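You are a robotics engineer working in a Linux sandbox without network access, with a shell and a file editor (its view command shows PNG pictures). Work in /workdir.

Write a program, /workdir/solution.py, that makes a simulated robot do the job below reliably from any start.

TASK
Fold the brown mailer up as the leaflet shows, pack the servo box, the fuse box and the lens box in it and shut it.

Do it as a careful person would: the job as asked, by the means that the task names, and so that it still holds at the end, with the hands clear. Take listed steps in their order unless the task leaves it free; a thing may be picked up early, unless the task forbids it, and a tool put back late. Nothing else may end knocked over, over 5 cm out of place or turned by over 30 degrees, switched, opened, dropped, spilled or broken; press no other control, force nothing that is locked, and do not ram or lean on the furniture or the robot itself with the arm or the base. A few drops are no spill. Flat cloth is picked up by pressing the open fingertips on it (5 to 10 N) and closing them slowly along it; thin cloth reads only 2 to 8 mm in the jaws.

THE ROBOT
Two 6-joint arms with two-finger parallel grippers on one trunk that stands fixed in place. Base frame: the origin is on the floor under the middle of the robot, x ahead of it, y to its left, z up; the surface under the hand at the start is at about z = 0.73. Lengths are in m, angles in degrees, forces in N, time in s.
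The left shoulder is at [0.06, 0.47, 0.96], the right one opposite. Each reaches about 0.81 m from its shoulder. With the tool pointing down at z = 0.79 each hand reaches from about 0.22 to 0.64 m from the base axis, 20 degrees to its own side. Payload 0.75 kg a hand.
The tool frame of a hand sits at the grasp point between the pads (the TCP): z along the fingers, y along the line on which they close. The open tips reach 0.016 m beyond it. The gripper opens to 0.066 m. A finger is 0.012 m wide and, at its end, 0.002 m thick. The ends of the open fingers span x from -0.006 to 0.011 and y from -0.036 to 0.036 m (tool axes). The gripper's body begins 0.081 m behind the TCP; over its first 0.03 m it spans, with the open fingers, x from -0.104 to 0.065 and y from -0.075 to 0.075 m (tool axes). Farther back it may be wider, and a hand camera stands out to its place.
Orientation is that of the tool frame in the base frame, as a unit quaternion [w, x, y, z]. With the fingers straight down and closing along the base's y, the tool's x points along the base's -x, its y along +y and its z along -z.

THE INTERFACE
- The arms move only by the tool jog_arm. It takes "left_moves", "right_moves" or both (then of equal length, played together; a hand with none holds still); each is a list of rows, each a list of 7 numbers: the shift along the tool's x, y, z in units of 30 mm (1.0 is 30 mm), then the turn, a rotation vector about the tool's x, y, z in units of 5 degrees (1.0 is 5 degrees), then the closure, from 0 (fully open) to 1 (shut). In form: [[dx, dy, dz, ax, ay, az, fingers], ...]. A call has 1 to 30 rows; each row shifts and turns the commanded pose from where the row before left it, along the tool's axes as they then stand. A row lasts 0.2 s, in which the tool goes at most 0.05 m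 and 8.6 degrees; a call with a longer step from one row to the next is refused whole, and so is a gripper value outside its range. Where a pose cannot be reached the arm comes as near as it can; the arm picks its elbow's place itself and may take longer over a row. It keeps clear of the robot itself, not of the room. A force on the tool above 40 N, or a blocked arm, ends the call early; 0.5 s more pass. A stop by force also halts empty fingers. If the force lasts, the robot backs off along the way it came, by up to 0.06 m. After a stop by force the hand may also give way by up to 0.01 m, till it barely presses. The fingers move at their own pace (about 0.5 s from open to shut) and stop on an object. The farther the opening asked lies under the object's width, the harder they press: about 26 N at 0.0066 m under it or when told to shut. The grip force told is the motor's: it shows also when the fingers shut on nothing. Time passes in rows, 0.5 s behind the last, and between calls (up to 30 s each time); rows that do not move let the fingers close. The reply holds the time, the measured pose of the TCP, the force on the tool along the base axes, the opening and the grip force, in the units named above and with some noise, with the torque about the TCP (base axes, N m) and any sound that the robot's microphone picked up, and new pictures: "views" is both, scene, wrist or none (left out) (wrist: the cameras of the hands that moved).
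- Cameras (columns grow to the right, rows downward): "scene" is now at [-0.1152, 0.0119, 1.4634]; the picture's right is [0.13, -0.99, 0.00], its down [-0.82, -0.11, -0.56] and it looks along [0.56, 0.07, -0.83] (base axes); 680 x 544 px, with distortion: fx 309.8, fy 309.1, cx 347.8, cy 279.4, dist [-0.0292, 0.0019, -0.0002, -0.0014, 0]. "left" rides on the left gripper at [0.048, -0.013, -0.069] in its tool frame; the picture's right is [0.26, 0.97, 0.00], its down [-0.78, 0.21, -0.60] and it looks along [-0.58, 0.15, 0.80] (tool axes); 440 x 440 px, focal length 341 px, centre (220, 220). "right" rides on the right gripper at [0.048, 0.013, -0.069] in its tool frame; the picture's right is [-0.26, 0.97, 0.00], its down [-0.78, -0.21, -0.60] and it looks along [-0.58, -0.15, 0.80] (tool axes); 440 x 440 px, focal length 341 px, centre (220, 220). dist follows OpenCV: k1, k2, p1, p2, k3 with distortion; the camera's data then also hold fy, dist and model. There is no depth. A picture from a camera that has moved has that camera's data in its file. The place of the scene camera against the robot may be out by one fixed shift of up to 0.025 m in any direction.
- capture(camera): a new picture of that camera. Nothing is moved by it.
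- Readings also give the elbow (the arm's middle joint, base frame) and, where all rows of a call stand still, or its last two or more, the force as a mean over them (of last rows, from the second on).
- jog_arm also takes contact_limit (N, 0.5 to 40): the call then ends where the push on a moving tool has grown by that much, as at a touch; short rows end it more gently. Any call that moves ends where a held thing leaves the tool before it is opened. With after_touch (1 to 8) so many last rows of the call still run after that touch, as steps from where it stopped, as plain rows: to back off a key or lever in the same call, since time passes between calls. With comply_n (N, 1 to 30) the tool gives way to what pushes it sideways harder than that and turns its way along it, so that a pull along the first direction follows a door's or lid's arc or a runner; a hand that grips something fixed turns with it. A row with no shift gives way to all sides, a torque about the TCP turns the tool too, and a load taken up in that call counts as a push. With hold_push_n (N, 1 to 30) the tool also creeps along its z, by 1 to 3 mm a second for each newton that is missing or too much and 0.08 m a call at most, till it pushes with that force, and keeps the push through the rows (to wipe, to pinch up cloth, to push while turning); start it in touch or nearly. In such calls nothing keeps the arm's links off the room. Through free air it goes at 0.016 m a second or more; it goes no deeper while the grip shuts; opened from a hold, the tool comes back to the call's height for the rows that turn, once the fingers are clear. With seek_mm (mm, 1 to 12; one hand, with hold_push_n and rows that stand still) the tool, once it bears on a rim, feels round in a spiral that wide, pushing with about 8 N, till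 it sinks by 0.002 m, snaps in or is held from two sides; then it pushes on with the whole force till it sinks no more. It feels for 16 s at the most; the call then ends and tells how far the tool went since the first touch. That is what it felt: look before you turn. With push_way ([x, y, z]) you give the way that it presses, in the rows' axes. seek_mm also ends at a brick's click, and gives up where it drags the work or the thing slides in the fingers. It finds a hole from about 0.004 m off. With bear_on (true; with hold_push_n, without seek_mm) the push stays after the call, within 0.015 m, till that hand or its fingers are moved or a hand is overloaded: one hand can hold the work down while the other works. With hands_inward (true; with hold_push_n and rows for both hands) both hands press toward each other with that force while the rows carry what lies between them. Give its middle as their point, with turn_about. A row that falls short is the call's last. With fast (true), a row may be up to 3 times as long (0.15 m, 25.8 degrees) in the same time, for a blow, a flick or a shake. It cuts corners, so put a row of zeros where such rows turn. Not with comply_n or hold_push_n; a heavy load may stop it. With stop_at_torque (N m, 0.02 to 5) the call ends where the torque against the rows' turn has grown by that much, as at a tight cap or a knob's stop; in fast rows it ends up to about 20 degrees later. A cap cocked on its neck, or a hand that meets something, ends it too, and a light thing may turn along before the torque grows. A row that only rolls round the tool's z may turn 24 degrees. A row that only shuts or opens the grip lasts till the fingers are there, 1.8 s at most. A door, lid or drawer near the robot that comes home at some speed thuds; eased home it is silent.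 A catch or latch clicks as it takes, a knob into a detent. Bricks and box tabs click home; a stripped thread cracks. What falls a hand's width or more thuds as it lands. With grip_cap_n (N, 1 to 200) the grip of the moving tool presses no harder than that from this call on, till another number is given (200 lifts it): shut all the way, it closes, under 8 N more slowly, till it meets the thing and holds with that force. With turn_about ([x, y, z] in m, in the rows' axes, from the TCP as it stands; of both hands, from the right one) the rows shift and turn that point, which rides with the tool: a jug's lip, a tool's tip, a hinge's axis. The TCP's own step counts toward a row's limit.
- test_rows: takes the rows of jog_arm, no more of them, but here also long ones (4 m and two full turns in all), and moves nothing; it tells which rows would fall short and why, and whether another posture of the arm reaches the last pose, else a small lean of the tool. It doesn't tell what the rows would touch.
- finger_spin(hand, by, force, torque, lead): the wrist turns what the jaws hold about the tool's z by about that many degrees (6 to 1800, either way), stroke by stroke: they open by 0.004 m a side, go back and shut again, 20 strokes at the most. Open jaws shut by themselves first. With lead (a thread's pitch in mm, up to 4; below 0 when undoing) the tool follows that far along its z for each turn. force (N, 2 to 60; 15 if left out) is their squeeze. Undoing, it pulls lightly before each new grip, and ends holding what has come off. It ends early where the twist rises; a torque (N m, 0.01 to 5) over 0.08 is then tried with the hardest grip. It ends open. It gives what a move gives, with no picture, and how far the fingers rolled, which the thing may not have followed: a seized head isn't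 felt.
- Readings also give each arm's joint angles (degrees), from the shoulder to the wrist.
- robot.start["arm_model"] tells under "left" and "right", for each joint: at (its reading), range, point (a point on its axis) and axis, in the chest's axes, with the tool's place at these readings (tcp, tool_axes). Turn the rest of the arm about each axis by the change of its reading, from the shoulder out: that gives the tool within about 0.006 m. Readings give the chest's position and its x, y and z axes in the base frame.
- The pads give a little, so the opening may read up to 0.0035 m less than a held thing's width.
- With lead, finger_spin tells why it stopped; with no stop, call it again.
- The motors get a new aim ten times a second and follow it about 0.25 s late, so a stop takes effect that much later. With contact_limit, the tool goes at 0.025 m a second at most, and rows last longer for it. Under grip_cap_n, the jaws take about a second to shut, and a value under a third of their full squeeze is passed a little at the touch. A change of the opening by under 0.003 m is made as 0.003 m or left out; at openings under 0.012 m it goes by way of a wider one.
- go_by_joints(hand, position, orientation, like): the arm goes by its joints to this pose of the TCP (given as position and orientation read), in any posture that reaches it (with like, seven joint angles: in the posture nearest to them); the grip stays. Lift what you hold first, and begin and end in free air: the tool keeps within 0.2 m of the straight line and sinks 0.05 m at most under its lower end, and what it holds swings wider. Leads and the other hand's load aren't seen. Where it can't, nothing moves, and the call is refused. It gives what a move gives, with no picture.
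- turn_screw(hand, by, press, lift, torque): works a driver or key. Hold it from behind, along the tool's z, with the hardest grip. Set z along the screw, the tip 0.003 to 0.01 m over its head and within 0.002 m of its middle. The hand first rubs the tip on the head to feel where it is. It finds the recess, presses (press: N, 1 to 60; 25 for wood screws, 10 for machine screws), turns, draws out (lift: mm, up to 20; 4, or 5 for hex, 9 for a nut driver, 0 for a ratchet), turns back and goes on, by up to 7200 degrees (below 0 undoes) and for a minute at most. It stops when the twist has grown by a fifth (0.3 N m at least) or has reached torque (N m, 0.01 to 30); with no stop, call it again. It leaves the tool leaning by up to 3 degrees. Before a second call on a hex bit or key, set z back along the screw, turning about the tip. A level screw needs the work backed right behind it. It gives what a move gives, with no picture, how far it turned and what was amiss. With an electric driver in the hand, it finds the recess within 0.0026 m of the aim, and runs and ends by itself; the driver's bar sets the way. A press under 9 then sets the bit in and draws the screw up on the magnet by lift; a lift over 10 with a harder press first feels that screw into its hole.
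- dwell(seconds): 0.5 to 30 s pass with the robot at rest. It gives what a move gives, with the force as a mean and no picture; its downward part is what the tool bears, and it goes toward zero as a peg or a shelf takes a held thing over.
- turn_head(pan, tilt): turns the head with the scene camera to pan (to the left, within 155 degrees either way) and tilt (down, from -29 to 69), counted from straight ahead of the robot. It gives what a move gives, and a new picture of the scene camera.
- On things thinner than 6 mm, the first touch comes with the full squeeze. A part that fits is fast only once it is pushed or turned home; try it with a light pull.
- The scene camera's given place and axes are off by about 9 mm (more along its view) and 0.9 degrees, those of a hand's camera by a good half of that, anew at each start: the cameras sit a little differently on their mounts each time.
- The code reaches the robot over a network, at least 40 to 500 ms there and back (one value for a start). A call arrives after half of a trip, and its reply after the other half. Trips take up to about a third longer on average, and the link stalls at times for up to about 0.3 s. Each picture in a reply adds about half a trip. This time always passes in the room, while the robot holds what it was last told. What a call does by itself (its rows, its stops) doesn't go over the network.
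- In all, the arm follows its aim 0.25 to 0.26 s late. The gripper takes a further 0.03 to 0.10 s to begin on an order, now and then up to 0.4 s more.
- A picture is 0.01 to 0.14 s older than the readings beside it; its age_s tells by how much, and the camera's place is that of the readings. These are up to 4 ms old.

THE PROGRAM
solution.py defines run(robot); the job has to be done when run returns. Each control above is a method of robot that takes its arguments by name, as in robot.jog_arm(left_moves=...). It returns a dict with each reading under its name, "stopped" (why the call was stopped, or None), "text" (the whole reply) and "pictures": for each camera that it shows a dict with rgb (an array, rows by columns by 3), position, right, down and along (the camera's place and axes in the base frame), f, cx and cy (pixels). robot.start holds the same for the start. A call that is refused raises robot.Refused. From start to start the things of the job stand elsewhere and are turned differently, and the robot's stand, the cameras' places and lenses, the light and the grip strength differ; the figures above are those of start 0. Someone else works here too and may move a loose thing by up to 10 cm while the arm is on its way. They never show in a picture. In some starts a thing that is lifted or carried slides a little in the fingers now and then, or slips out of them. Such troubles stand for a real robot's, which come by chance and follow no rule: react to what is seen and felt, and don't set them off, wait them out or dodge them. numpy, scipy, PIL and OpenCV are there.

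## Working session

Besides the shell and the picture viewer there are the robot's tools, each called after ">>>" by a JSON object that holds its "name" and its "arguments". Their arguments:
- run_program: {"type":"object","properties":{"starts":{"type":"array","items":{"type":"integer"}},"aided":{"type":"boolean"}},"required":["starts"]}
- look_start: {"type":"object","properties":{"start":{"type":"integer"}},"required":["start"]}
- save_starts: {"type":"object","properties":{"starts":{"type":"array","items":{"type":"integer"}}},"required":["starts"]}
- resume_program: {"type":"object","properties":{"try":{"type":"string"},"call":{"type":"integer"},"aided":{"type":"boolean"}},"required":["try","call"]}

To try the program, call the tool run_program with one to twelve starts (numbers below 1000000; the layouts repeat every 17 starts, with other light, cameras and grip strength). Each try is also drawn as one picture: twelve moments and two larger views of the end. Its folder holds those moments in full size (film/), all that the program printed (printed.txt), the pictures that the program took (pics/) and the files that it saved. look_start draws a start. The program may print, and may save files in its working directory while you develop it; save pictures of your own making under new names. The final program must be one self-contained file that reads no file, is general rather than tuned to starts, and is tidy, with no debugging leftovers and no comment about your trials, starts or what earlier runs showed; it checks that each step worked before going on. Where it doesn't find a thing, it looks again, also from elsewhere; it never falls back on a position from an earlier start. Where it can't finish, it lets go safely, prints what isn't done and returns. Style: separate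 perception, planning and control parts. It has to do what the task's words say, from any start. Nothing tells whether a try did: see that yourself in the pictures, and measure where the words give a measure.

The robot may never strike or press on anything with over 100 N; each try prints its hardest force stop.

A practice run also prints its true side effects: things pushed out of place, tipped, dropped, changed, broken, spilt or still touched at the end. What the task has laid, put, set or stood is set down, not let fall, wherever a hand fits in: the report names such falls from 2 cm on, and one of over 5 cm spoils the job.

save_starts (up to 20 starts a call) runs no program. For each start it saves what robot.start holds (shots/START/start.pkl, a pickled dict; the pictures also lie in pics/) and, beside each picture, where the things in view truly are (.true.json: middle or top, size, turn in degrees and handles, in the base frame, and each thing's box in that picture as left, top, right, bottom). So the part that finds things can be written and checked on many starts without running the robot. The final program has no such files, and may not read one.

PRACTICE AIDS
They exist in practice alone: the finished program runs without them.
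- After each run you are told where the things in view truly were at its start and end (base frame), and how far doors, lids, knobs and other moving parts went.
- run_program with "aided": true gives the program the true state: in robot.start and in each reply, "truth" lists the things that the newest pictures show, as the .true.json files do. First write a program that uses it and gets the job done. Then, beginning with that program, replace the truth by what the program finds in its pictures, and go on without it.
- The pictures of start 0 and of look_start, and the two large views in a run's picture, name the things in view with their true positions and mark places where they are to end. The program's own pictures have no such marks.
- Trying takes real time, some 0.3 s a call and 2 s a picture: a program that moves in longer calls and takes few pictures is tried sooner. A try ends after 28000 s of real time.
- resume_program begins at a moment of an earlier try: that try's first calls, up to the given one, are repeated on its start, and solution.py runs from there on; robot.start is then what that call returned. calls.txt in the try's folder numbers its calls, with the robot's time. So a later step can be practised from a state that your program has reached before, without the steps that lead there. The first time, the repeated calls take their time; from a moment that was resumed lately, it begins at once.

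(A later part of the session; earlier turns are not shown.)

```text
truly, parts that move: brown mailer right outer wall turns from 90 (shut) to 0 (open) degrees: -0 at the start, -3.2 to 90.5 on the way, 89.6 at the end; brown mailer right wall top turns from 90 (shut) to 0 (open) degrees: 0 at the start, -0.7 to 98.2 on the way, 95 at the end; brown mailer right back ear turns from 90 (shut) to 0 (open) degrees: 0 at the start, -4.5 to 143.2 on the way, 89.5 at the end; brown mailer right inner wall turns from 90 (shut) to 0 (open) degrees: 0 at the start, 0 to 105.9 on the way, 84.8 at the end; brown mailer left back ear turns from 90 (shut) to 0 (open) degrees: 0 at the start, -1.2 to 151.9 on the way, 89.5 at the end; brown mailer right front ear turns from 90 (shut) to 0 (open) degrees: -0 at the start, -0 to 154.9 on the way, 89.5 at the end; brown mailer left inner wall turns from 90 (shut) to 0 (open) degrees: 0 at the start, 0 to 111.4 on the way, 95 at the end; brown mailer left wall top turns from 90 (shut) to 0 (open) degrees: 0 at the start, -1.5 to 98 on the way, 84.3 at the end
DONE

start 6: the program ran to its end; ended at 1687 s after 700 calls; force stops 4, the hardest at 40 N; side effects: none; picture: runs/092_start6/film.png
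truly, at the start (base frame, m): brown mailer middle [0.344, 0.061, 0.731], turned -100.0 degrees; servo box middle [0.464, -0.163, 0.739], turned 73.0 degrees; brown mailer inside top [0.348, 0.061, 0.733], turned -100.0 degrees; fuse box middle [0.3, 0.353, 0.739], turned -173.0 degrees; lens box middle [0.423, 0.326, 0.739], turned 26.0 degrees; measuring glass middle [0.405, 0.43, 0.763], turned -70.0 degrees; brown mailer right outer wall middle [0.322, -0.06, 0.731], turned to -0.0 degrees (shut 90.0, open 0.0); brown mailer right front ear middle [0.241, -0.037, 0.731], turned to -0.0 degrees (shut 90.0, open 0.0); brown mailer right wall top middle [0.317, -0.092, 0.731], turned to 0.0 degrees (shut 90.0, open 0.0); brown mailer right inner wall middle [0.311, -0.124, 0.731], turned to 0.0 degrees (shut 90.0, open 0.0); hopper cover middle [0.3, 0.495, 0.742], turned -90.0 degrees; brown mailer left inner wall middle [0.377, 0.247, 0.731], turned to 0.0 degrees (shut 90.0, open 0.0); brown mailer right back ear middle [0.407, -0.067, 0.731], turned to 0.0 degrees (shut 90.0, open 0.0); brown mailer left wall top middle [0.371, 0.215, 0.731], turned to 0.0 degrees (shut 90.0, open 0.0); brown mailer front wall middle [0.26, 0.076, 0.731], turned to 0.0 degrees (shut 90.0, open 0.0); glass cradle middle [0.51, 0.435, 0.742], turned -90.0 degrees
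truly, at the end (base frame, m): brown mailer middle [0.375, 0.008, 0.731], turned -88.0 degrees; servo box middle [0.484, -0.182, 0.739], turned 0.0 degrees; brown mailer inside top [0.379, 0.008, 0.733], turned -88.0 degrees; fuse box middle [0.3, 0.353, 0.739], turned -173.0 degrees; lens box middle [0.423, 0.326, 0.739], turned 26.0 degrees; measuring glass middle [0.405, 0.43, 0.763], turned -70.0 degrees; hopper cover middle [0.3, 0.495, 0.742], turned -90.0 degrees; clamp knob middle [0.28, 0.615, 0.741], turned -90.0 degrees; brown mailer right inner wall middle [0.381, -0.178, 0.745], turned to 24.3 degrees (shut 90.0, open 0.0); swing arm middle [0.359, 0.612, 0.741], turned -96.0 degrees; glass cradle middle [0.51, 0.435, 0.742], turned -90.0 degrees; brown mailer left wall top middle [0.371, 0.136, 0.782], turned to 57.3 degrees (shut 90.0, open 0.0); brown mailer left inner wall middle [0.372, 0.107, 0.794], turned to 51.2 degrees (shut 90.0, open 0.0); brown mailer left lid wing middle [0.447, 0.114, 0.845], turned to 2.2 degrees (shut 90.0, open 0.0); brown mailer right wall top middle [0.38, -0.148, 0.732], turned to -0.2 degrees (shut 90.0, open 0.0); brown mailer left outer wall middle [0.372, 0.119, 0.755], turned to 52.4 degrees (shut 90.0, open 0.0)
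truly, parts that move: brown mailer right outer wall turns from 90 (shut) to 0 (open) degrees: -0 at the start, -2.4 to 2.4 on the way, 0.9 at the end; brown mailer right front ear turns from 90 (shut) to 0 (open) degrees: -0 at the start, -3.7 to 161.2 on the way, 94.9 at the end; brown mailer right wall top turns from 90 (shut) to 0 (open) degrees: 0 at the start, -1.1 to 2.1 on the way, -0.2 at the end; brown mailer right inner wall turns from 90 (shut) to 0 (open) degrees: 0 at the start, 0 to 62.1 on the way, 24.3 at the end; brown mailer left inner wall turns from 90 (shut) to 0 (open) degrees: 0 at the start, 0 to 97.1 on the way, 51.2 at the end; brown mailer right back ear turns from 90 (shut) to 0 (open) degrees: 0 at the start, -4.4 to 147.1 on the way, 81.3 at the end; brown mailer left wall top turns from 90 (shut) to 0 (open) degrees: 0 at the start, -0.5 to 98.2 on the way, 57.3 at the end; brown mailer front wall turns from 90 (shut) to 0 (open) degrees: 0 at the start, 0 to 137.4 on the way, 81.7 at the end
STOPPED in fold and lock one side wall: could not lock the left wall

start 7: the program ran to its end; ended at 2031 s after 829 calls; force stops 0; side effects: none; picture: runs/092_start7/film.png
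truly, at the start (base frame, m): brown mailer middle [0.347, -0.014, 0.731], turned -53.0 degrees; servo box middle [0.503, -0.252, 0.739], turned 179.0 degrees; brown mailer inside top [0.35, -0.012, 0.733], turned -53.0 degrees; fuse box middle [0.31, 0.279, 0.739], turned 149.0 degrees; lens box middle [0.314, 0.212, 0.739], turned -167.0 degrees; brown mailer left back ear middle [0.346, 0.129, 0.731], turned to 0.0 degrees (shut 90.0, open 0.0); brown mailer left wall top middle [0.254, 0.111, 0.731], turned to 0.0 degrees (shut 90.0, open 0.0); brown mailer left outer wall middle [0.273, 0.085, 0.731], turned to -0.0 degrees (shut 90.0, open 0.0); brown mailer left inner wall middle [0.234, 0.137, 0.731], turned to 0.0 degrees (shut 90.0, open 0.0); brown mailer left lid wing middle [0.422, 0.172, 0.731], turned to 0.0 degrees (shut 90.0, open 0.0); brown mailer front wall middle [0.278, -0.065, 0.731], turned to 0.0 degrees (shut 90.0, open 0.0); brown mailer back wall middle [0.416, 0.038, 0.731], turned to -0.0 degrees (shut 90.0, open 0.0); measuring glass middle [0.405, 0.33, 0.763], turned -70.0 degrees; brown mailer left front ear middle [0.21, 0.027, 0.731], turned to -0.0 degrees (shut 90.0, open 0.0); brown mailer lid middle [0.483, 0.088, 0.731], turned to -0.0 degrees (shut 90.0, open 0.0); brown mailer right front ear middle [0.348, -0.157, 0.731], turned to -0.0 degrees (shut 90.0, open 0.0)
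truly, at the end (base frame, m): brown mailer middle [0.374, -0.079, 0.732], turned -89.0 degrees; servo box middle [0.382, -0.112, 0.742], turned 2.0 degrees; brown mailer inside top [0.378, -0.079, 0.733], turned -89.0 degrees; fuse box middle [0.403, -0.049, 0.742], turned 90.0 degrees; lens box middle [0.357, -0.055, 0.742], turned -89.0 degrees; hopper cover middle [0.3, 0.395, 0.742], turned -90.0 degrees; clamp knob middle [0.28, 0.515, 0.741], turned -90.0 degrees; measuring glass middle [0.405, 0.33, 0.763], turned -70.0 degrees; swing arm middle [0.359, 0.512, 0.741], turned -96.0 degrees; brown mailer right wall top middle [0.376, -0.17, 0.791], turned to 89.3 degrees (shut 90.0, open 0.0); brown mailer right outer wall middle [0.376, -0.173, 0.761], turned to 89.5 degrees (shut 90.0, open 0.0); brown mailer right inner wall middle [0.376, -0.166, 0.762], turned to 90.0 degrees (shut 90.0, open 0.0); stand base middle [0.49, 0.505, 0.741], turned -90.0 degrees; brown mailer right lid wing middle [0.376, -0.157, 0.767], turned to 102.8 degrees (shut 90.0, open 0.0); glass cradle middle [0.51, 0.335, 0.742], turned -90.0 degrees; brown mailer right back ear middle [0.407, -0.169, 0.759], turned to 89.5 degrees (shut 90.0, open 0.0)
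truly, parts that move: brown mailer left back ear turns from 90 (shut) to 0 (open) degrees: 0 at the start, -3.6 to 147.6 on the way, 89.5 at the end; brown mailer left wall top turns from 90 (shut) to 0 (open) degrees: 0 at the start, -0.5 to 98.2 on the way, 95 at the end; brown mailer left outer wall turns from 90 (shut) to 0 (open) degrees: -0 at the start, -2.2 to 90.6 on the way, 89.6 at the end; brown mailer left inner wall turns from 90 (shut) to 0 (open) degrees: 0 at the start, 0 to 108.6 on the way, 85.1 at the end; brown mailer left lid wing turns from 90 (shut) to 0 (open) degrees: 0 at the start, 0 to 172 on the way, 102.8 at the end; brown mailer front wall turns from 90 (shut) to 0 (open) degrees: 0 at the start, 0 to 124.4 on the way, 89.3 at the end; brown mailer back wall turns from 90 (shut) to 0 (open) degrees: -0 at the start, -0.1 to 137.1 on the way, 91 at the end; brown mailer left front ear turns from 90 (shut) to 0 (open) degrees: -0 at the start, -0 to 163.4 on the way, 89.5 at the end
DONE

start 9: the program ran to its end; ended at 1848 s after 824 calls; force stops 0; side effects: none; picture: runs/092_start9/film.png
truly, at the start (base frame, m): brown mailer middle [0.279, 0.081, 0.731], turned -121.0 degrees; servo box middle [0.36, -0.196, 0.739], turned -162.0 degrees; brown mailer inside top [0.283, 0.078, 0.733], turned -121.0 degrees; fuse box middle [0.517, 0.248, 0.739], turned -29.0 degrees; lens box middle [0.258, 0.316, 0.739], turned -136.0 degrees; brown mailer right lid wing middle [0.371, -0.097, 0.731], turned to 0.0 degrees (shut 90.0, open 0.0); brown mailer right back ear middle [0.291, -0.062, 0.731], turned to 0.0 degrees (shut 90.0, open 0.0); brown mailer lid middle [0.425, -0.008, 0.731], turned to -0.0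 degrees (shut 90.0, open 0.0); brown mailer back wall middle [0.353, 0.036, 0.731], turned to -0.0 degrees (shut 90.0, open 0.0); brown mailer right outer wall middle [0.215, -0.024, 0.731], turned to -0.0 degrees (shut 90.0, open 0.0); brown mailer right wall top middle [0.198, -0.052, 0.731], turned to 0.0 degrees (shut 90.0, open 0.0); brown mailer tuck flap middle [0.493, -0.051, 0.731], turned to -0.0 degrees (shut 90.0, open 0.0); brown mailer right inner wall middle [0.181, -0.08, 0.731], turned to 0.0 degrees (shut 90.0, open 0.0); measuring glass middle [0.355, 0.43, 0.763], turned -70.0 degrees; brown mailer left lid wing middle [0.479, 0.079, 0.731], turned to 0.0 degrees (shut 90.0, open 0.0); brown mailer left back ear middle [0.411, 0.134, 0.731], turned to 0.0 degrees (shut 90.0, open 0.0)
truly, at the end (base frame, m): brown mailer middle [0.381, 0.011, 0.731], turned -90.0 degrees; measuring glass middle [0.355, 0.43, 0.763], turned -70.0 degrees; hopper cover middle [0.25, 0.495, 0.742], turned -90.0 degrees; glass cradle middle [0.46, 0.435, 0.742], turned -90.0 degrees; clamp knob middle [0.23, 0.615, 0.741], turned -90.0 degrees; swing arm middle [0.309, 0.612, 0.741], turned -96.0 degrees; stand base middle [0.44, 0.605, 0.741], turned -90.0 degrees; brown mailer left wall top middle [0.381, 0.101, 0.791], turned to 82.0 degrees (shut 90.0, open 0.0); brown mailer left outer wall middle [0.381, 0.104, 0.761], turned to 89.6 degrees (shut 90.0, open 0.0); brown mailer left inner wall middle [0.381, 0.097, 0.762], turned to 97.2 degrees (shut 90.0, open 0.0); brown mailer right wall top middle [0.381, -0.08, 0.79], turned to 93.4 degrees (shut 90.0, open 0.0); brown mailer left lid wing middle [0.381, 0.088, 0.767], turned to 102.7 degrees (shut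 90.0, open 0.0); brown mailer right outer wall middle [0.381, -0.083, 0.761], turned to 89.5 degrees (shut 90.0, open 0.0); brown mailer right inner wall middle [0.381, -0.076, 0.761], turned to 85.9 degrees (shut 90.0, open 0.0); stopper rod middle [0.358, 0.79, 0.806], turned -90.0 degrees; brown mailer lid middle [0.381, 0.011, 0.788], turned to 91.5 degrees (shut 90.0, open 0.0)
truly, parts that move: brown mailer right lid wing turns from 90 (shut) to 0 (open) degrees: 0 at the start, 0 to 172 on the way, 102.8 at the end; brown mailer right back ear turns from 90 (shut) to 0 (open) degrees: 0 at the start, -3.3 to 148.8 on the way, 89.5 at the end; brown mailer lid turns from 90 (shut) to 0 (open) degrees: -0 at the start, -1.6 to 91.5 on the way, 91.5 at the end; brown mailer back wall turns from 90 (shut) to 0 (open) degrees: -0 at the start, -0.1 to 136.9 on the way, 90.9 at the end; brown mailer right outer wall turns from 90 (shut) to 0 (open) degrees: -0 at the start, -1.9 to 90.6 on the way, 89.5 at the end; brown mailer right wall top turns from 90 (shut) to 0 (open) degrees: 0 at the start, -1.7 to 98.1 on the way, 93.4 at the end; brown mailer tuck flap turns from 90 (shut) to 0 (open) degrees: -0 at the start, -0 to 106.6 on the way, 88 at the end; brown mailer right inner wall turns from 90 (shut) to 0 (open) degrees: 0 at the start, 0 to 109.6 on the way, 85.9 at the end
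DONE

start 11: the program ran to its end; ended at 2034 s after 843 calls; force stops 0; side effects: none; picture: runs/092_start11/film.png
truly, at the start (base frame, m): brown mailer middle [0.3, 0.184, 0.731], turned -114.0 degrees; servo box middle [0.326, -0.127, 0.739], turned -19.0 degrees; brown mailer inside top [0.303, 0.182, 0.733], turned -114.0 degrees; fuse box middle [0.284, 0.432, 0.739], turned -134.0 degrees; lens box middle [0.463, 0.411, 0.739], turned 69.0 degrees; brown mailer right outer wall middle [0.249, 0.072, 0.731], turned to -0.0 degrees (shut 90.0, open 0.0); brown mailer right wall top middle [0.236, 0.042, 0.731], turned to 0.0 degrees (shut 90.0, open 0.0); brown mailer right back ear middle [0.33, 0.045, 0.731], turned to 0.0 degrees (shut 90.0, open 0.0); brown mailer right inner wall middle [0.222, 0.012, 0.731], turned to 0.0 degrees (shut 90.0, open 0.0); measuring glass middle [0.355, 0.53, 0.763], turned -70.0 degrees; brown mailer right lid wing middle [0.413, 0.019, 0.731], turned to 0.0 degrees (shut 90.0, open 0.0); brown mailer back wall middle [0.378, 0.149, 0.731], turned to -0.0 degrees (shut 90.0, open 0.0); brown mailer front wall middle [0.222, 0.219, 0.731], turned to 0.0 degrees (shut 90.0, open 0.0); brown mailer left inner wall middle [0.377, 0.356, 0.731], turned to 0.0 degrees (shut 90.0, open 0.0); brown mailer lid middle [0.455, 0.114, 0.731], turned to -0.0 degrees (shut 90.0, open 0.0); glass cradle middle [0.46, 0.535, 0.742], turned -90.0 degrees
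truly, at the end (base frame, m): brown mailer middle [0.381, 0.061, 0.731], turned -91.0 degrees; measuring glass middle [0.355, 0.53, 0.763], turned -70.0 degrees; hopper cover middle [0.25, 0.595, 0.742], turned -90.0 degrees; brown mailer left wall top middle [0.383, 0.152, 0.791], turned to 86.4 degrees (shut 90.0, open 0.0); glass cradle middle [0.46, 0.535, 0.742], turned -90.0 degrees; brown mailer left outer wall middle [0.383, 0.155, 0.761], turned to 89.5 degrees (shut 90.0, open 0.0); brown mailer left inner wall middle [0.382, 0.148, 0.762], turned to 92.9 degrees (shut 90.0, open 0.0); brown mailer left lid wing middle [0.383, 0.139, 0.767], turned to 102.8 degrees (shut 90.0, open 0.0); brown mailer left back ear middle [0.414, 0.151, 0.759], turned to 89.5 degrees (shut 90.0, open 0.0); clamp knob middle [0.23, 0.715, 0.741], turned -90.0 degrees; swing arm middle [0.309, 0.712, 0.741], turned -96.0 degrees; brown mailer front wall middle [0.324, 0.063, 0.761], turned to 89.5 degrees (shut 90.0, open 0.0); brown mailer lid middle [0.381, 0.061, 0.788], turned to 91.5 degrees (shut 90.0, open 0.0); stand base middle [0.44, 0.705, 0.741], turned -90.0 degrees; brown mailer right wall top middle [0.379, -0.029, 0.79], turned to 94.6 degrees (shut 90.0, open 0.0); brown mailer back wall middle [0.437, 0.06, 0.761], turned to 90.9 degrees (shut 90.0, open 0.0)
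truly, parts that move: brown mailer right outer wall turns from 90 (shut) to 0 (open) degrees: -0 at the start, -2.5 to 90.6 on the way, 89.6 at the end; brown mailer right wall top turns from 90 (shut) to 0 (open) degrees: 0 at the start, -0.4 to 98.2 on the way, 94.6 at the end; brown mailer right back ear turns from 90 (shut) to 0 (open) degrees: 0 at the start, -4.2 to 147.1 on the way, 89.5 at the end; brown mailer right inner wall turns from 90 (shut) to 0 (open) degrees: 0 at the start, 0 to 109.3 on the way, 84.7 at the end; brown mailer right lid wing turns from 90 (shut) to 0 (open) degrees: 0 at the start, 0 to 172 on the way, 102.8 at the end; brown mailer back wall turns from 90 (shut) to 0 (open) degrees: -0 at the start, -0.1 to 137.5 on the way, 90.9 at the end; brown mailer front wall turns from 90 (shut) to 0 (open) degrees: 0 at the start, 0 to 127.6 on the way, 89.5 at the end; brown mailer left inner wall turns from 90 (shut) to 0 (open) degrees: 0 at the start, 0 to 109.1 on the way, 92.9 at the end
DONE

start 12: the program ran to its end; ended at 2037 s after 822 calls; force stops 3, the hardest at 40 N; side effects: none; picture: runs/092_start12/film.png
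truly, at the start (base frame, m): brown mailer middle [0.286, -0.045, 0.731], turned -78.0 degrees; servo box middle [0.477, -0.236, 0.739], turned 81.0 degrees; brown mailer inside top [0.29, -0.045, 0.733], turned -78.0 degrees; fuse box middle [0.238, 0.276, 0.739], turned 42.0 degrees; lens box middle [0.391, 0.171, 0.739], turned -156.0 degrees; brown mailer left back ear middle [0.346, 0.084, 0.731], turned to 0.0 degrees (shut 90.0, open 0.0); brown mailer left inner wall middle [0.248, 0.139, 0.731], turned to 0.0 degrees (shut 90.0, open 0.0); measuring glass middle [0.355, 0.38, 0.763], turned -70.0 degrees; brown mailer left lid wing middle [0.433, 0.09, 0.731], turned to 0.0 degrees (shut 90.0, open 0.0); brown mailer right outer wall middle [0.311, -0.166, 0.731], turned to -0.0 degrees (shut 90.0, open 0.0); brown mailer left wall top middle [0.255, 0.107, 0.731], turned to 0.0 degrees (shut 90.0, open 0.0); brown mailer right back ear middle [0.392, -0.141, 0.731], turned to 0.0 degrees (shut 90.0, open 0.0); brown mailer right wall top middle [0.317, -0.198, 0.731], turned to 0.0 degrees (shut 90.0, open 0.0); brown mailer left outer wall middle [0.261, 0.075, 0.731], turned to -0.0 degrees (shut 90.0, open 0.0); brown mailer back wall middle [0.37, -0.028, 0.731], turned to -0.0 degrees (shut 90.0, open 0.0); brown mailer right inner wall middle [0.324, -0.23, 0.731], turned to 0.0 degrees (shut 90.0, open 0.0)
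truly, at the end (base frame, m): brown mailer middle [0.375, -0.031, 0.731], turned -91.0 degrees; servo box middle [0.522, -0.237, 0.739], turned 91.0 degrees; brown mailer inside top [0.379, -0.031, 0.733], turned -91.0 degrees; fuse box middle [0.238, 0.276, 0.739], turned 42.0 degrees; lens box middle [0.47, 0.175, 0.739], turned 0.0 degrees; measuring glass middle [0.355, 0.38, 0.763], turned -70.0 degrees; hopper cover middle [0.25, 0.445, 0.742], turned -90.0 degrees; clamp knob middle [0.23, 0.565, 0.741], turned -90.0 degrees; swing arm middle [0.309, 0.562, 0.741], turned -96.0 degrees; glass cradle middle [0.46, 0.385, 0.742], turned -90.0 degrees; stand base middle [0.44, 0.555, 0.741], turned -90.0 degrees; brown mailer right lid wing middle [0.429, -0.135, 0.846], turned to 1.3 degrees (shut 90.0, open 0.0); brown mailer right wall top middle [0.374, -0.121, 0.791], turned to 79.9 degrees (shut 90.0, open 0.0); brown mailer right outer wall middle [0.374, -0.124, 0.761], turned to 89.6 degrees (shut 90.0, open 0.0); brown mailer right inner wall middle [0.374, -0.117, 0.763], turned to 99.3 degrees (shut 90.0, open 0.0); brown mailer left wall top middle [0.378, 0.099, 0.781], turned to 33.8 degrees (shut 90.0, open 0.0)
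truly, parts that move: brown mailer left back ear turns from 90 (shut) to 0 (open) degrees: 0 at the start, -3.7 to 143.9 on the way, 86.7 at the end; brown mailer left inner wall turns from 90 (shut) to 0 (open) degrees: 0 at the start, 0 to 141 on the way, 80.8 at the end; brown mailer left lid wing turns from 90 (shut) to 0 (open) degrees: 0 at the start, 0 to 0.6 on the way, 0.2 at the end; brown mailer right outer wall turns from 90 (shut) to 0 (open) degrees: -0 at the start, -0.2 to 90.5 on the way, 89.6 at the end; brown mailer left wall top turns from 90 (shut) to 0 (open) degrees: 0 at the start, -1.4 to 61.1 on the way, 33.8 at the end; brown mailer right back ear turns from 90 (shut) to 0 (open) degrees: 0 at the start, -1.2 to 151.7 on the way, 89.5 at the end; brown mailer right wall top turns from 90 (shut) to 0 (open) degrees: 0 at the start, -1.2 to 84.3 on the way, 79.9 at the end; brown mailer left outer wall turns from 90 (shut) to 0 (open) degrees: -0 at the start, -3.7 to 90.5 on the way, 51.9 at the end
STOPPED in fold and lock the other side wall: could not lock the left wall

start 13: the program ran to its end; ended at 1724 s after 715 calls; force stops 4, the hardest at 40 N; side effects: none; picture: runs/092_start13/film.png
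truly, at the start (base frame, m): brown mailer middle [0.256, 0.061, 0.731], turned -86.0 degrees; servo box middle [0.302, -0.264, 0.739], turned -111.0 degrees; brown mailer inside top [0.26, 0.061, 0.733], turned -86.0 degrees; fuse box middle [0.25, 0.341, 0.739], turned 63.0 degrees; lens box middle [0.479, 0.257, 0.739], turned -28.0 degrees; brown mailer right outer wall middle [0.264, -0.062, 0.731], turned to -0.0 degrees (shut 90.0, open 0.0); brown mailer right wall top middle [0.266, -0.095, 0.731], turned to 0.0 degrees (shut 90.0, open 0.0); brown mailer right back ear middle [0.348, -0.048, 0.731], turned to 0.0 degrees (shut 90.0, open 0.0); brown mailer right inner wall middle [0.268, -0.127, 0.731], turned to 0.0 degrees (shut 90.0, open 0.0); brown mailer back wall middle [0.342, 0.066, 0.731], turned to -0.0 degrees (shut 90.0, open 0.0); brown mailer right lid wing middle [0.434, -0.032, 0.731], turned to 0.0 degrees (shut 90.0, open 0.0); brown mailer left back ear middle [0.334, 0.181, 0.731], turned to 0.0 degrees (shut 90.0, open 0.0); brown mailer lid middle [0.426, 0.072, 0.731], turned to -0.0 degrees (shut 90.0, open 0.0); measuring glass middle [0.355, 0.38, 0.763], turned -70.0 degrees; brown mailer left inner wall middle [0.244, 0.249, 0.731], turned to 0.0 degrees (shut 90.0, open 0.0); brown mailer left wall top middle [0.246, 0.216, 0.731], turned to 0.0 degrees (shut 90.0, open 0.0)
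truly, at the end (base frame, m): brown mailer middle [0.375, -0.005, 0.731], turned -91.0 degrees; servo box middle [0.523, -0.257, 0.739], turned -90.0 degrees; brown mailer inside top [0.379, -0.005, 0.733], turned -91.0 degrees; fuse box middle [0.25, 0.341, 0.739], turned 63.0 degrees; lens box middle [0.479, 0.257, 0.739], turned -28.0 degrees; measuring glass middle [0.355, 0.38, 0.763], turned -70.0 degrees; hopper cover middle [0.25, 0.445, 0.742], turned -90.0 degrees; clamp knob middle [0.23, 0.565, 0.741], turned -90.0 degrees; swing arm middle [0.309, 0.562, 0.741], turned -96.0 degrees; glass cradle middle [0.46, 0.385, 0.742], turned -90.0 degrees; stand base middle [0.44, 0.555, 0.741], turned -90.0 degrees; brown mailer left inner wall middle [0.378, 0.182, 0.742], turned to 17.6 degrees (shut 90.0, open 0.0); brown mailer right wall top middle [0.373, -0.134, 0.782], turned to 33.0 degrees (shut 90.0, open 0.0); brown mailer left wall top middle [0.378, 0.151, 0.732], turned to -0.0 degrees (shut 90.0, open 0.0); brown mailer right inner wall middle [0.373, -0.107, 0.792], turned to 79.6 degrees (shut 90.0, open 0.0); brown mailer right lid wing middle [0.45, -0.11, 0.844], turned to -2.6 degrees (shut 90.0, open 0.0)
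truly, parts that move: brown mailer right outer wall turns from 90 (shut) to 0 (open) degrees: -0 at the start, -1 to 90.9 on the way, 52.1 at the end; brown mailer right wall top turns from 90 (shut) to 0 (open) degrees: 0 at the start, -1.3 to 60.9 on the way, 33 at the end; brown mailer right back ear turns from 90 (shut) to 0 (open) degrees: 0 at the start, -1.2 to 145.5 on the way, 86.5 at the end; brown mailer right inner wall turns from 90 (shut) to 0 (open) degrees: 0 at the start, 0 to 140.2 on the way, 79.6 at the end; brown mailer back wall turns from 90 (shut) to 0 (open) degrees: -0 at the start, -0.1 to 137.6 on the way, 80.2 at the end; brown mailer right lid wing turns from 90 (shut) to 0 (open) degrees: 0 at the start, -23.9 to 41.2 on the way, -2.6 at the end; brown mailer left back ear turns from 90 (shut) to 0 (open) degrees: 0 at the start, -4.3 to 147.4 on the way, 87.1 at the end; brown mailer lid turns from 90 (shut) to 0 (open) degrees: -0 at the start, -1 to 13 on the way, -0.1 at the end
STOPPED in fold and lock one side wall: could not lock the right wall

start 15: the program ran to its end; ended at 1562 s after 668 calls; force stops 3, the hardest at 40 N; side effects: none; picture: runs/092_start15/film.png
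truly, at the start (base frame, m): brown mailer middle [0.23, 0.191, 0.731], turned -107.0 degrees; servo box middle [0.45, -0.067, 0.739], turned -84.0 degrees; brown mailer inside top [0.234, 0.19, 0.733], turned -107.0 degrees; fuse box middle [0.394, 0.412, 0.739], turned 25.0 degrees; lens box middle [0.439, 0.321, 0.739], turned -70.0 degrees; brown mailer right back ear middle [0.278, 0.057, 0.731], turned to 0.0 degrees (shut 90.0, open 0.0); brown mailer right outer wall middle [0.195, 0.073, 0.731], turned to -0.0 degrees (shut 90.0, open 0.0); brown mailer right wall top middle [0.185, 0.042, 0.731], turned to 0.0 degrees (shut 90.0, open 0.0); brown mailer right lid wing middle [0.364, 0.042, 0.731], turned to 0.0 degrees (shut 90.0, open 0.0); brown mailer right inner wall middle [0.176, 0.011, 0.731], turned to 0.0 degrees (shut 90.0, open 0.0); brown mailer back wall middle [0.313, 0.166, 0.731], turned to -0.0 degrees (shut 90.0, open 0.0); brown mailer lid middle [0.393, 0.142, 0.731], turned to -0.0 degrees (shut 90.0, open 0.0); measuring glass middle [0.305, 0.48, 0.763], turned -70.0 degrees; brown mailer tuck flap middle [0.471, 0.118, 0.731], turned to -0.0 degrees (shut 90.0, open 0.0); brown mailer left inner wall middle [0.284, 0.371, 0.731], turned to 0.0 degrees (shut 90.0, open 0.0); brown mailer left wall top middle [0.275, 0.34, 0.731], turned to 0.0 degrees (shut 90.0, open 0.0)
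truly, at the end (base frame, m): brown mailer middle [0.373, 0.013, 0.731], turned -90.0 degrees; servo box middle [0.51, -0.155, 0.739], turned 180.0 degrees; brown mailer inside top [0.377, 0.013, 0.733], turned -90.0 degrees; fuse box middle [0.394, 0.412, 0.739], turned 25.0 degrees; lens box middle [0.439, 0.321, 0.739], turned -70.0 degrees; measuring glass middle [0.305, 0.48, 0.763], turned -70.0 degrees; glass cradle middle [0.41, 0.485, 0.742], turned -90.0 degrees; brown mailer right inner wall middle [0.372, -0.173, 0.745], turned to 25.8 degrees (shut 90.0, open 0.0); brown mailer left wall top middle [0.373, 0.141, 0.781], turned to 57.1 degrees (shut 90.0, open 0.0); brown mailer left inner wall middle [0.373, 0.114, 0.797], turned to 44.8 degrees (shut 90.0, open 0.0); swing arm middle [0.259, 0.662, 0.741], turned -96.0 degrees; brown mailer right wall top middle [0.372, -0.143, 0.732], turned to -0.0 degrees (shut 90.0, open 0.0); brown mailer left lid wing middle [0.451, 0.116, 0.844], turned to 1.4 degrees (shut 90.0, open 0.0); brown mailer left outer wall middle [0.373, 0.124, 0.755], turned to 51.6 degrees (shut 90.0, open 0.0); brown mailer left front ear middle [0.338, 0.1, 0.763], turned to 95.2 degrees (shut 90.0, open 0.0); stand base middle [0.39, 0.655, 0.741], turned -90.0 degrees
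truly, parts that move: brown mailer right back ear turns from 90 (shut) to 0 (open) degrees: 0 at the start, -1.9 to 147.3 on the way, 87.6 at the end; brown mailer right outer wall turns from 90 (shut) to 0 (open) degrees: -0 at the start, -4.6 to 2.1 on the way, 0.4 at the end; brown mailer right wall top turns from 90 (shut) to 0 (open) degrees: 0 at the start, -0.9 to 2.6 on the way, -0 at the end; brown mailer right lid wing turns from 90 (shut) to 0 (open) degrees: 0 at the start, 0 to 0.4 on the way, 0.2 at the end; brown mailer right inner wall turns from 90 (shut) to 0 (open) degrees: 0 at the start, 0 to 62.1 on the way, 25.8 at the end; brown mailer back wall turns from 90 (shut) to 0 (open) degrees: -0 at the start, -0.1 to 135.9 on the way, 78.9 at the end; brown mailer lid turns from 90 (shut) to 0 (open) degrees: -0 at the start, -0.4 to 11.8 on the way, 0.1 at the end; brown mailer tuck flap turns from 90 (shut) to 0 (open) degrees: -0 at the start, -0 to 5.3 on the way, 0.7 at the end
STOPPED in fold and lock one side wall: could not lock the left wall

start 16: the program ran to its end; ended at 1805 s after 791 calls; force stops 0; side effects: none; picture: runs/092_start16/film.png
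truly, at the start (base frame, m): brown mailer middle [0.257, 0.007, 0.731], turned -92.0 degrees; servo box middle [0.429, -0.212, 0.739], turned -114.0 degrees; brown mailer inside top [0.261, 0.007, 0.733], turned -92.0 degrees; fuse box middle [0.345, 0.297, 0.739], turned -47.0 degrees; lens box middle [0.426, 0.232, 0.739], turned 159.0 degrees; measuring glass middle [0.355, 0.38, 0.763], turned -70.0 degrees; brown mailer left inner wall middle [0.265, 0.195, 0.731], turned to 0.0 degrees (shut 90.0, open 0.0); brown mailer left wall top middle [0.263, 0.163, 0.731], turned to 0.0 degrees (shut 90.0, open 0.0); brown mailer left back ear middle [0.346, 0.118, 0.731], turned to 0.0 degrees (shut 90.0, open 0.0); brown mailer left outer wall middle [0.262, 0.13, 0.731], turned to -0.0 degrees (shut 90.0, open 0.0); brown mailer right outer wall middle [0.251, -0.116, 0.731], turned to -0.0 degrees (shut 90.0, open 0.0); brown mailer right back ear middle [0.336, -0.111, 0.731], turned to 0.0 degrees (shut 90.0, open 0.0); brown mailer back wall middle [0.343, 0.003, 0.731], turned to -0.0 degrees (shut 90.0, open 0.0); brown mailer right wall top middle [0.25, -0.149, 0.731], turned to 0.0 degrees (shut 90.0, open 0.0); glass cradle middle [0.46, 0.385, 0.742], turned -90.0 degrees; brown mailer left lid wing middle [0.432, 0.103, 0.731], turned to 0.0 degrees (shut 90.0, open 0.0)
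truly, at the end (base frame, m): brown mailer middle [0.39, -0.031, 0.731], turned -87.0 degrees; servo box middle [0.398, -0.068, 0.742], turned 3.0 degrees; brown mailer inside top [0.394, -0.031, 0.733], turned -87.0 degrees; fuse box middle [0.416, -0.005, 0.742], turned -89.0 degrees; lens box middle [0.373, -0.01, 0.742], turned 93.0 degrees; measuring glass middle [0.355, 0.38, 0.763], turned -70.0 degrees; hopper cover middle [0.25, 0.445, 0.742], turned -90.0 degrees; clamp knob middle [0.23, 0.565, 0.741], turned -90.0 degrees; swing arm middle [0.309, 0.562, 0.741], turned -96.0 degrees; glass cradle middle [0.46, 0.385, 0.742], turned -90.0 degrees; stand base middle [0.44, 0.555, 0.741], turned -90.0 degrees; brown mailer right wall top middle [0.394, -0.121, 0.791], turned to 85.0 degrees (shut 90.0, open 0.0); brown mailer right outer wall middle [0.394, -0.125, 0.761], turned to 89.5 degrees (shut 90.0, open 0.0); brown mailer right inner wall middle [0.394, -0.118, 0.762], turned to 94.2 degrees (shut 90.0, open 0.0); brown mailer right lid wing middle [0.394, -0.108, 0.767], turned to 102.7 degrees (shut 90.0, open 0.0); brown mailer right back ear middle [0.425, -0.12, 0.759], turned to 89.5 degrees (shut 90.0, open 0.0)
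truly, parts that move: brown mailer left inner wall turns from 90 (shut) to 0 (open) degrees: 0 at the start, 0 to 109.4 on the way, 88.2 at the end; brown mailer left wall top turns from 90 (shut) to 0 (open) degrees: 0 at the start, -0.5 to 98.2 on the way, 91.1 at the end; brown mailer left back ear turns from 90 (shut) to 0 (open) degrees: 0 at the start, -3.8 to 147.5 on the way, 89.5 at the end; brown mailer left outer wall turns from 90 (shut) to 0 (open) degrees: -0 at the start, -2.9 to 90.6 on the way, 89.5 at the end; brown mailer right outer wall turns from 90 (shut) to 0 (open) degrees: -0 at the start, -0.2 to 90.5 on the way, 89.5 at the end; brown mailer right back ear turns from 90 (shut) to 0 (open) degrees: 0 at the start, -1.3 to 147.6 on the way, 89.5 at the end; brown mailer back wall turns from 90 (shut) to 0 (open) degrees: -0 at the start, -0.1 to 137.2 on the way, 91 at the end; brown mailer right wall top turns from 90 (shut) to 0 (open) degrees: 0 at the start, -1.4 to 97.9 on the way, 85 at the end
DONE

start 18: the program ran to its end; ended at 1693 s after 706 calls; force stops 4, the hardest at 40 N; side effects: none; picture: runs/092_start18/film.png
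truly, at the start (base frame, m): brown mailer middle [0.271, 0.008, 0.731], turned -80.0 degrees; servo box middle [0.427, -0.268, 0.739], turned 32.0 degrees; brown mailer inside top [0.275, 0.009, 0.733], turned -80.0 degrees; fuse box middle [0.395, 0.26, 0.739], turned 176.0 degrees; lens box middle [0.242, 0.288, 0.739], turned 130.0 degrees; brown mailer right outer wall middle [0.291, -0.113, 0.731], turned to -0.0 degrees (shut 90.0, open 0.0); brown mailer right back ear middle [0.373, -0.091, 0.731], turned to 0.0 degrees (shut 90.0, open 0.0); brown mailer right wall top middle [0.297, -0.146, 0.731], turned to 0.0 degrees (shut 90.0, open 0.0); brown mailer right inner wall middle [0.302, -0.178, 0.731], turned to 0.0 degrees (shut 90.0, open 0.0); measuring glass middle [0.355, 0.38, 0.763], turned -70.0 degrees; glass cradle middle [0.46, 0.385, 0.742], turned -90.0 degrees; brown mailer right front ear middle [0.206, -0.119, 0.731], turned to -0.0 degrees (shut 90.0, open 0.0); brown mailer back wall middle [0.356, 0.022, 0.731], turned to -0.0 degrees (shut 90.0, open 0.0); brown mailer right lid wing middle [0.457, -0.066, 0.731], turned to 0.0 degrees (shut 90.0, open 0.0); brown mailer lid middle [0.439, 0.036, 0.731], turned to -0.0 degrees (shut 90.0, open 0.0); bean stand leaflet middle [0.649, 0.555, 0.863], turned -90.0 degrees
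truly, at the end (base frame, m): brown mailer middle [0.39, -0.007, 0.731], turned -87.0 degrees; servo box middle [0.523, -0.268, 0.739], turned 90.0 degrees; brown mailer inside top [0.394, -0.007, 0.733], turned -87.0 degrees; fuse box middle [0.395, 0.26, 0.739], turned 176.0 degrees; lens box middle [0.242, 0.288, 0.739], turned 130.0 degrees; measuring glass middle [0.355, 0.38, 0.763], turned -70.0 degrees; hopper cover middle [0.25, 0.445, 0.742], turned -90.0 degrees; clamp knob middle [0.23, 0.565, 0.741], turned -90.0 degrees; swing arm middle [0.309, 0.562, 0.741], turned -96.0 degrees; glass cradle middle [0.46, 0.385, 0.742], turned -90.0 degrees; stand base middle [0.44, 0.555, 0.741], turned -90.0 degrees; brown mailer left inner wall middle [0.38, 0.18, 0.741], turned to 17.3 degrees (shut 90.0, open 0.0); brown mailer left wall top middle [0.381, 0.149, 0.732], turned to -0.2 degrees (shut 90.0, open 0.0); brown mailer right inner wall middle [0.395, -0.108, 0.793], turned to 52.8 degrees (shut 90.0, open 0.0); brown mailer right outer wall middle [0.396, -0.119, 0.754], turned to 50.6 degrees (shut 90.0, open 0.0); brown mailer left lid wing middle [0.462, 0.101, 0.844], turned to 0.4 degrees (shut 90.0, open 0.0)
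truly, parts that move: brown mailer right outer wall turns from 90 (shut) to 0 (open) degrees: -0 at the start, -0.1 to 90.7 on the way, 50.6 at the end; brown mailer right back ear turns from 90 (shut) to 0 (open) degrees: 0 at the start, -1.2 to 149.7 on the way, 89.1 at the end; brown mailer right wall top turns from 90 (shut) to 0 (open) degrees: 0 at the start, -0.3 to 98.2 on the way, 56.7 at the end; brown mailer right inner wall turns from 90 (shut) to 0 (open) degrees: 0 at the start, 0 to 98.1 on the way, 52.8 at the end; brown mailer right front ear turns from 90 (shut) to 0 (open) degrees: -0 at the start, -6.4 to 158.8 on the way, 94.8 at the end; brown mailer back wall turns from 90 (shut) to 0 (open) degrees: -0 at the start, -0.1 to 137.1 on the way, 78.9 at the end; brown mailer right lid wing turns from 90 (shut) to 0 (open) degrees: 0 at the start, -22.4 to 41.3 on the way, 2.1 at the end; brown mailer lid turns from 90 (shut) to 0 (open) degrees: -0 at the start, -0.9 to 13 on the way, 0.3 at the end
STOPPED in fold and lock one side wall: could not lock the right wall
```

```bash
cd /workdir; export OMP_NUM_THREADS=1; sed -i 's/P\[-11\]/P[-11]/; s/while .push_wall. in L\[k\]\[.tag.\]: P.insert(0,L\[k\]); k-=1/while "push_wall" in L[k]["tag"] or L[k]["tag"].endswith("fold_wall"): P.insert(0,L[k]); k-=1/' dev/walls.py; python3 dev/walls.py 092 2>&1 | cut -c1-130 | head -34;  python3 dev/locks.py 092 | cut -c1-130 | grep -v '\*'
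```

```text
start11 530 l z70 90/9/42 > 83/72/52 > 89/98/56 pin 90/75/105 v91 w8.5 open 90/80/99 end 90/87/92 ['_wall/lock_wall4']
start11 612 r z70 91/12/29 > 86/89/29 > 89/98/52 pin 90/77/104 v90 w8.7 open 90/81/98 end 90/94/85 ['_wall/lock_wall4']
start12 511 r z71 90/9/40 > 82/62/63 > 87/72/77 pin 90/69/111 v91 w8.5 open 90/73/106 end 90/84/95 ['lock_wall/press12']
start12 638 l z68 90/4/55 > 82/11/115 > 90/9/141 pin 90/60/120 v90 w8.5 open 90/47/118 end 52/32/81 []
start13 461 r z71 90/10/43 > 83/11/117 > 90/10/140 pin 90/59/121 v89 w8.4 open 90/48/117 end 47/33/80 []
start13 591 r z59 72/40/78 > 73/43/74 > 91/25/90 pin 89/32/92 v76 w33.8 open  end 89/32/92 []
start13 645 r z59 73/41/76 > 74/44/72 > 91/31/83 pin 86/28/88 v74 w46.2 open  end 86/28/88 []
start15 495 l z69 91/12/30 > 87/90/31 > 89/98/54 pin 89/80/88 v86 w18.1 open  end 89/80/88 []
start16 486 r z70 90/10/40 > 84/77/45 > 89/98/54 pin 90/81/99 v89 w8.5 open 90/82/97 end 90/84/95 ['wall/pinch_wall0']
start16 569 l z69 91/13/30 > 88/91/31 > 89/98/52 pin 90/75/105 v91 w8.7 open 90/81/98 end 90/90/89 ['_wall/lock_wall4']
start18 452 r z70 90/11/30 > 84/84/33 > 89/98/52 pin 89/75/96 v87 w15.6 open  end 89/75/96 []
_start2 526 r z70 90/8/38 > 86/82/45 > 89/98/54 pin 90/80/100 v91 w8.9 open 90/81/98 end 90/89/90 ['inch_wall/press3']
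_start2 608 l z70 90/10/29 > 87/90/32 > 89/98/56 pin 90/75/105 v89 w8.9 open 90/82/97 end 90/91/88 ['_wall/lock_wall4']
_start3 485 l z70 90/11/29 > 84/84/32 > 89/98/54 pin 90/74/106 v91 w8.6 open 90/81/98 end 90/88/91 ['_wall/lock_wall4']
_start3 567 r z69 91/13/30 > 86/89/31 > 89/98/54 pin 90/78/102 v90 w8.6 open 90/81/98 end 90/88/91 ['_wall/lock_wall4']
_start4 508 l z70 90/9/40 > 84/74/50 > 89/98/57 pin 90/71/109 v89 w8.4 open 90/78/102 end 90/84/95 ['lock_wall/press11']
_start4 589 r z70 90/10/28 > 86/88/31 > 89/98/54 pin 90/79/102 v90 w8.6 open 90/82/97 end 90/85/95 ['_wall/lock_wall4']
_start6 466 l z70 91/12/30 > 85/86/32 > 89/98/55 pin 89/74/97 v87 w15.4 open  end 89/74/97 []
_start7 513 r z69 90/9/26 > 85/86/31 > 89/98/58 pin 90/76/104 v88 w8.7 open 90/81/98 end 90/89/91 ['_wall/lock_wall4']
_start7 611 l z70 90/10/29 > 87/84/32 > 89/98/54 pin 90/80/100 v90 w8.7 open 90/81/98 end 90/92/87 ['inch_wall/press3']
_start9 526 l z68 90/8/29 > 87/87/35 > 89/98/58 pin 90/70/110 v88 w8.3 open 90/73/106 end 90/81/98 ['lock_wall/press13']
_start9 609 r z69 90/8/37 > 85/77/45 > 89/98/56 pin 90/77/104 v90 w8.7 open 90/81/98 end 90/89/90 ['_wall/lock_wall4']
start12 638 l g16 w8.5 Fy-8 z4 dM1 f88.5 b88.3 o90.4 45 56 59 60 60 61 61 47 34 34 35 35 33 32 32 32
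start13 461 r g16 w8.4 Fy-7 z15 dM-1 f86.0 b87.7 o90.4 39 52 57 59 60 61 61 48 33 33 33 35 35 35 33 33
```

```bash
cd /workdir; F='s/lock_side\///; s/fold_wall\///; s/ lfe=[0-9]*//; s/ lbe=[0-9]*//; s/ rfe=[0-9]*//; s/ rbe=[0-9]*//; s/ f=[0-9]* b=[0-9]*//'; dev/L 092_start6 465 469 200 | grep -v near | sed "$F" | cut -c1-150; dev/L 092_start18 451 455 200 | grep -v near | sed "$F"| cut -c1-150; echo; dev/L 092_start13 413 429 200 | grep "lift_wall" | grep -v LOOK | sed "$F" | cut -c1-130;  dev/L 092_start13 445 456 200 | grep -v near | sed "$F"| cut -c1-130; echo;  dev/L 092_start12 623 632 200 | grep -v near | sed "$F"| cut -c1-130
```

```text
#465 push_wall l:9,82,15 e1,0,1 F-3,4,5 w37.0/0 | M375,10,-3 lo=89 lt=98 li=55
#466 pinch_wall l:10,85,17 e2,-1,5 F3,-6,-3 w19.6/16 | M376,8,-3,t1 lo=89 lt=83 li=84
#467 pinch_wall l:11,87,18 e2,-2,6 F4,-6,-3 w15.4/13 | M376,8,-3,t1 lo=89 lt=74 li=97
While trying to lock the left wall: the wall has not rolled over.
#468 recover/let_go/grip l:9,89,15 e1,-0,3 F1,-2,3 w26.0/1 | M376,8,-3 lo=89 lt=79 li=90
#469 recover/let_go l:6,91,23 e-1,1,-1 F1,-4,-5 w26.2/1 | M375,9,-2,t1 lo=89 lt=79 li=89 ri=24
#451 push_wall r:12,-79,15 e3,3,2 F-2,-0,4 w36.9/0 | M377,-27,1 ro=89 rt=98 ri=52
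#452 pinch_wall r:13,-84,16 e5,3,4 F3,6,-2 w21.3/17 | M377,-26,1 ro=89 rt=88 ri=76
#453 pinch_wall r:12,-87,17 e4,3,5 F3,4,-3 w15.6/15 | M377,-26,1 ro=89 rt=75 ri=96
While trying to lock the right wall: the wall has not rolled over.
#454 recover/let_go/grip r:10,-90,12 e2,-0,0 F-0,2,3 w25.2/0 | M377,-26,1 ro=89 rt=74 ri=98
#455 recover/let_go r:9,-91,22 e1,-2,-2 F2,6,-5 w25.2/0 | M377,-26,1 ro=89 rt=74 ri=97

#413 lift/lift_wall/push_wall r:-20,-125,88 e-0,3,6 F4,3,-2 w39.9/0 | M380,-30,0 ro=61 rt=4 ri=31
#414 lift/lift_wall/push_wall r:-21,-143,77 e-1,2,5 F2,1,3 w39.9/0 | M380,-30,0 ro=50 rt=2 ri=29
#415 lift/lift_wall/push_wall r:-20,-162,63 e0,1,5 F1,1,2 w39.9/0 | M380,-30,0 ro=40 ri=26
#416 lift/lift_wall/retire r:-20,-188,111 e-0,2,3 F5,3,-5 w39.9/0 | M380,-30,0 ro=40 ri=26
#445 land r:-5,-177,35 e-3,-1,3 F-5,-4,2 w33.8/0 | M377,-28,0 ro=40 ri=26
#446 push_wall r:-7,-157,54 e-5,6,5 F-1,-2,-4 w33.8/0 | M377,-28,0 ro=55 rt=2 ri=29
#447 push_wall r:-1,-138,67 e-4,5,5 F-1,-3,-2 w33.8/0 | M377,-27,0 ro=66 rt=3 ri=31
#448 push_wall r:2,-120,72 e-4,5,4 F-4,-6,2 w33.8/0 | M377,-27,0 ro=80 rt=3 ri=30
#449 push_wall r:5,-105,74 e-4,2,3 F-4,-8,2 w33.6/0 | M377,-27,0 ro=90 rt=5 ri=31
#450 fold_wall r:5,-102,71 e-4,6,6 F0,-1,6 w33.8/0 | M377,-27,0 ro=90 rt=10 ri=43
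#451 push_wall r:5,-100,69 e-4,3,4 F-3,-8,7 w33.8/0 | M377,-27,0 ro=90 rt=14 ri=53
#452 push_wall r:4,-98,64 e-4,1,2 F-2,-4,8 w34.0/0 | M377,-27,0 ro=90 rt=14 ri=83
#453 push_wall r:4,-101,60 e-4,-4,-1 F-4,-5,10 w34.0/1 | M377,-27,0 ro=90 rt=14 ri=112
#454 push_wall r:5,-103,59 e-3,-8,-1 F-4,-6,8 w34.0/1 | M377,-27,0 ro=83 rt=11 ri=117
#455 push_wall r:6,-102,58 e-2,-8,-0 F-5,-6,6 w34.0/0 | M377,-27,0 ro=83 rt=11 ri=117
#456 push_wall r:7,-102,58 e-0,-8,1 F-4,-5,5 w33.8/0 | M377,-27,0 ro=82 rt=10 ri=117

#623 push_wall l:0,152,54 e-2,-5,2 F-2,5,-1 w33.7/0 | M375,-29,0 lo=51 li=52 ro=90 rt=84 ri=97
#624 push_wall l:2,136,62 e-4,-4,0 F-4,6,2 w33.7/0 | M375,-30,0 lo=66 lt=2 li=52 ro=90 rt=84 ri=97
#625 push_wall l:4,122,67 e-3,-2,-1 F-3,7,2 w33.7/0 | M375,-30,0 lo=78 lt=2 li=52 ro=90 rt=84 ri=97
#626 push_wall l:6,106,69 e-3,-0,-2 F-4,8,4 w33.7/0 | M375,-30,0 lo=90 lt=4 li=52 ro=90 rt=84 ri=97
#627 fold_wall l:6,106,68 e-3,-1,-2 F-6,8,3 w33.5/0 | M375,-30,0 lo=90 lt=4 li=55 ro=90 rt=84 ri=97
#628 push_wall l:6,104,67 e-3,1,-2 F-3,9,6 w33.5/0 | M375,-30,0 lo=90 lt=9 li=70 ro=90 rt=84 ri=97
#629 push_wall l:6,103,66 e-3,4,-1 F-4,7,12 w33.7/0 | M375,-30,0 lo=90 lt=14 li=85 ro=90 rt=84 ri=97
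#630 push_wall l:7,101,64 e-1,4,-1 F-4,5,10 w33.8/0 | M375,-30,0 lo=90 lt=14 li=102 ro=90 rt=84 ri=97
#631 push_wall l:9,103,60 e1,8,-2 F-4,5,9 w33.8/0 | M375,-30,0 lo=82 lt=11 li=115 ro=90 rt=84 ri=97
#632 push_wall l:10,102,59 e2,8,-0 F-2,4,8 w33.8/0 | M375,-30,0 lo=82 lt=11 li=115 ro=90 rt=84 ri=97
```

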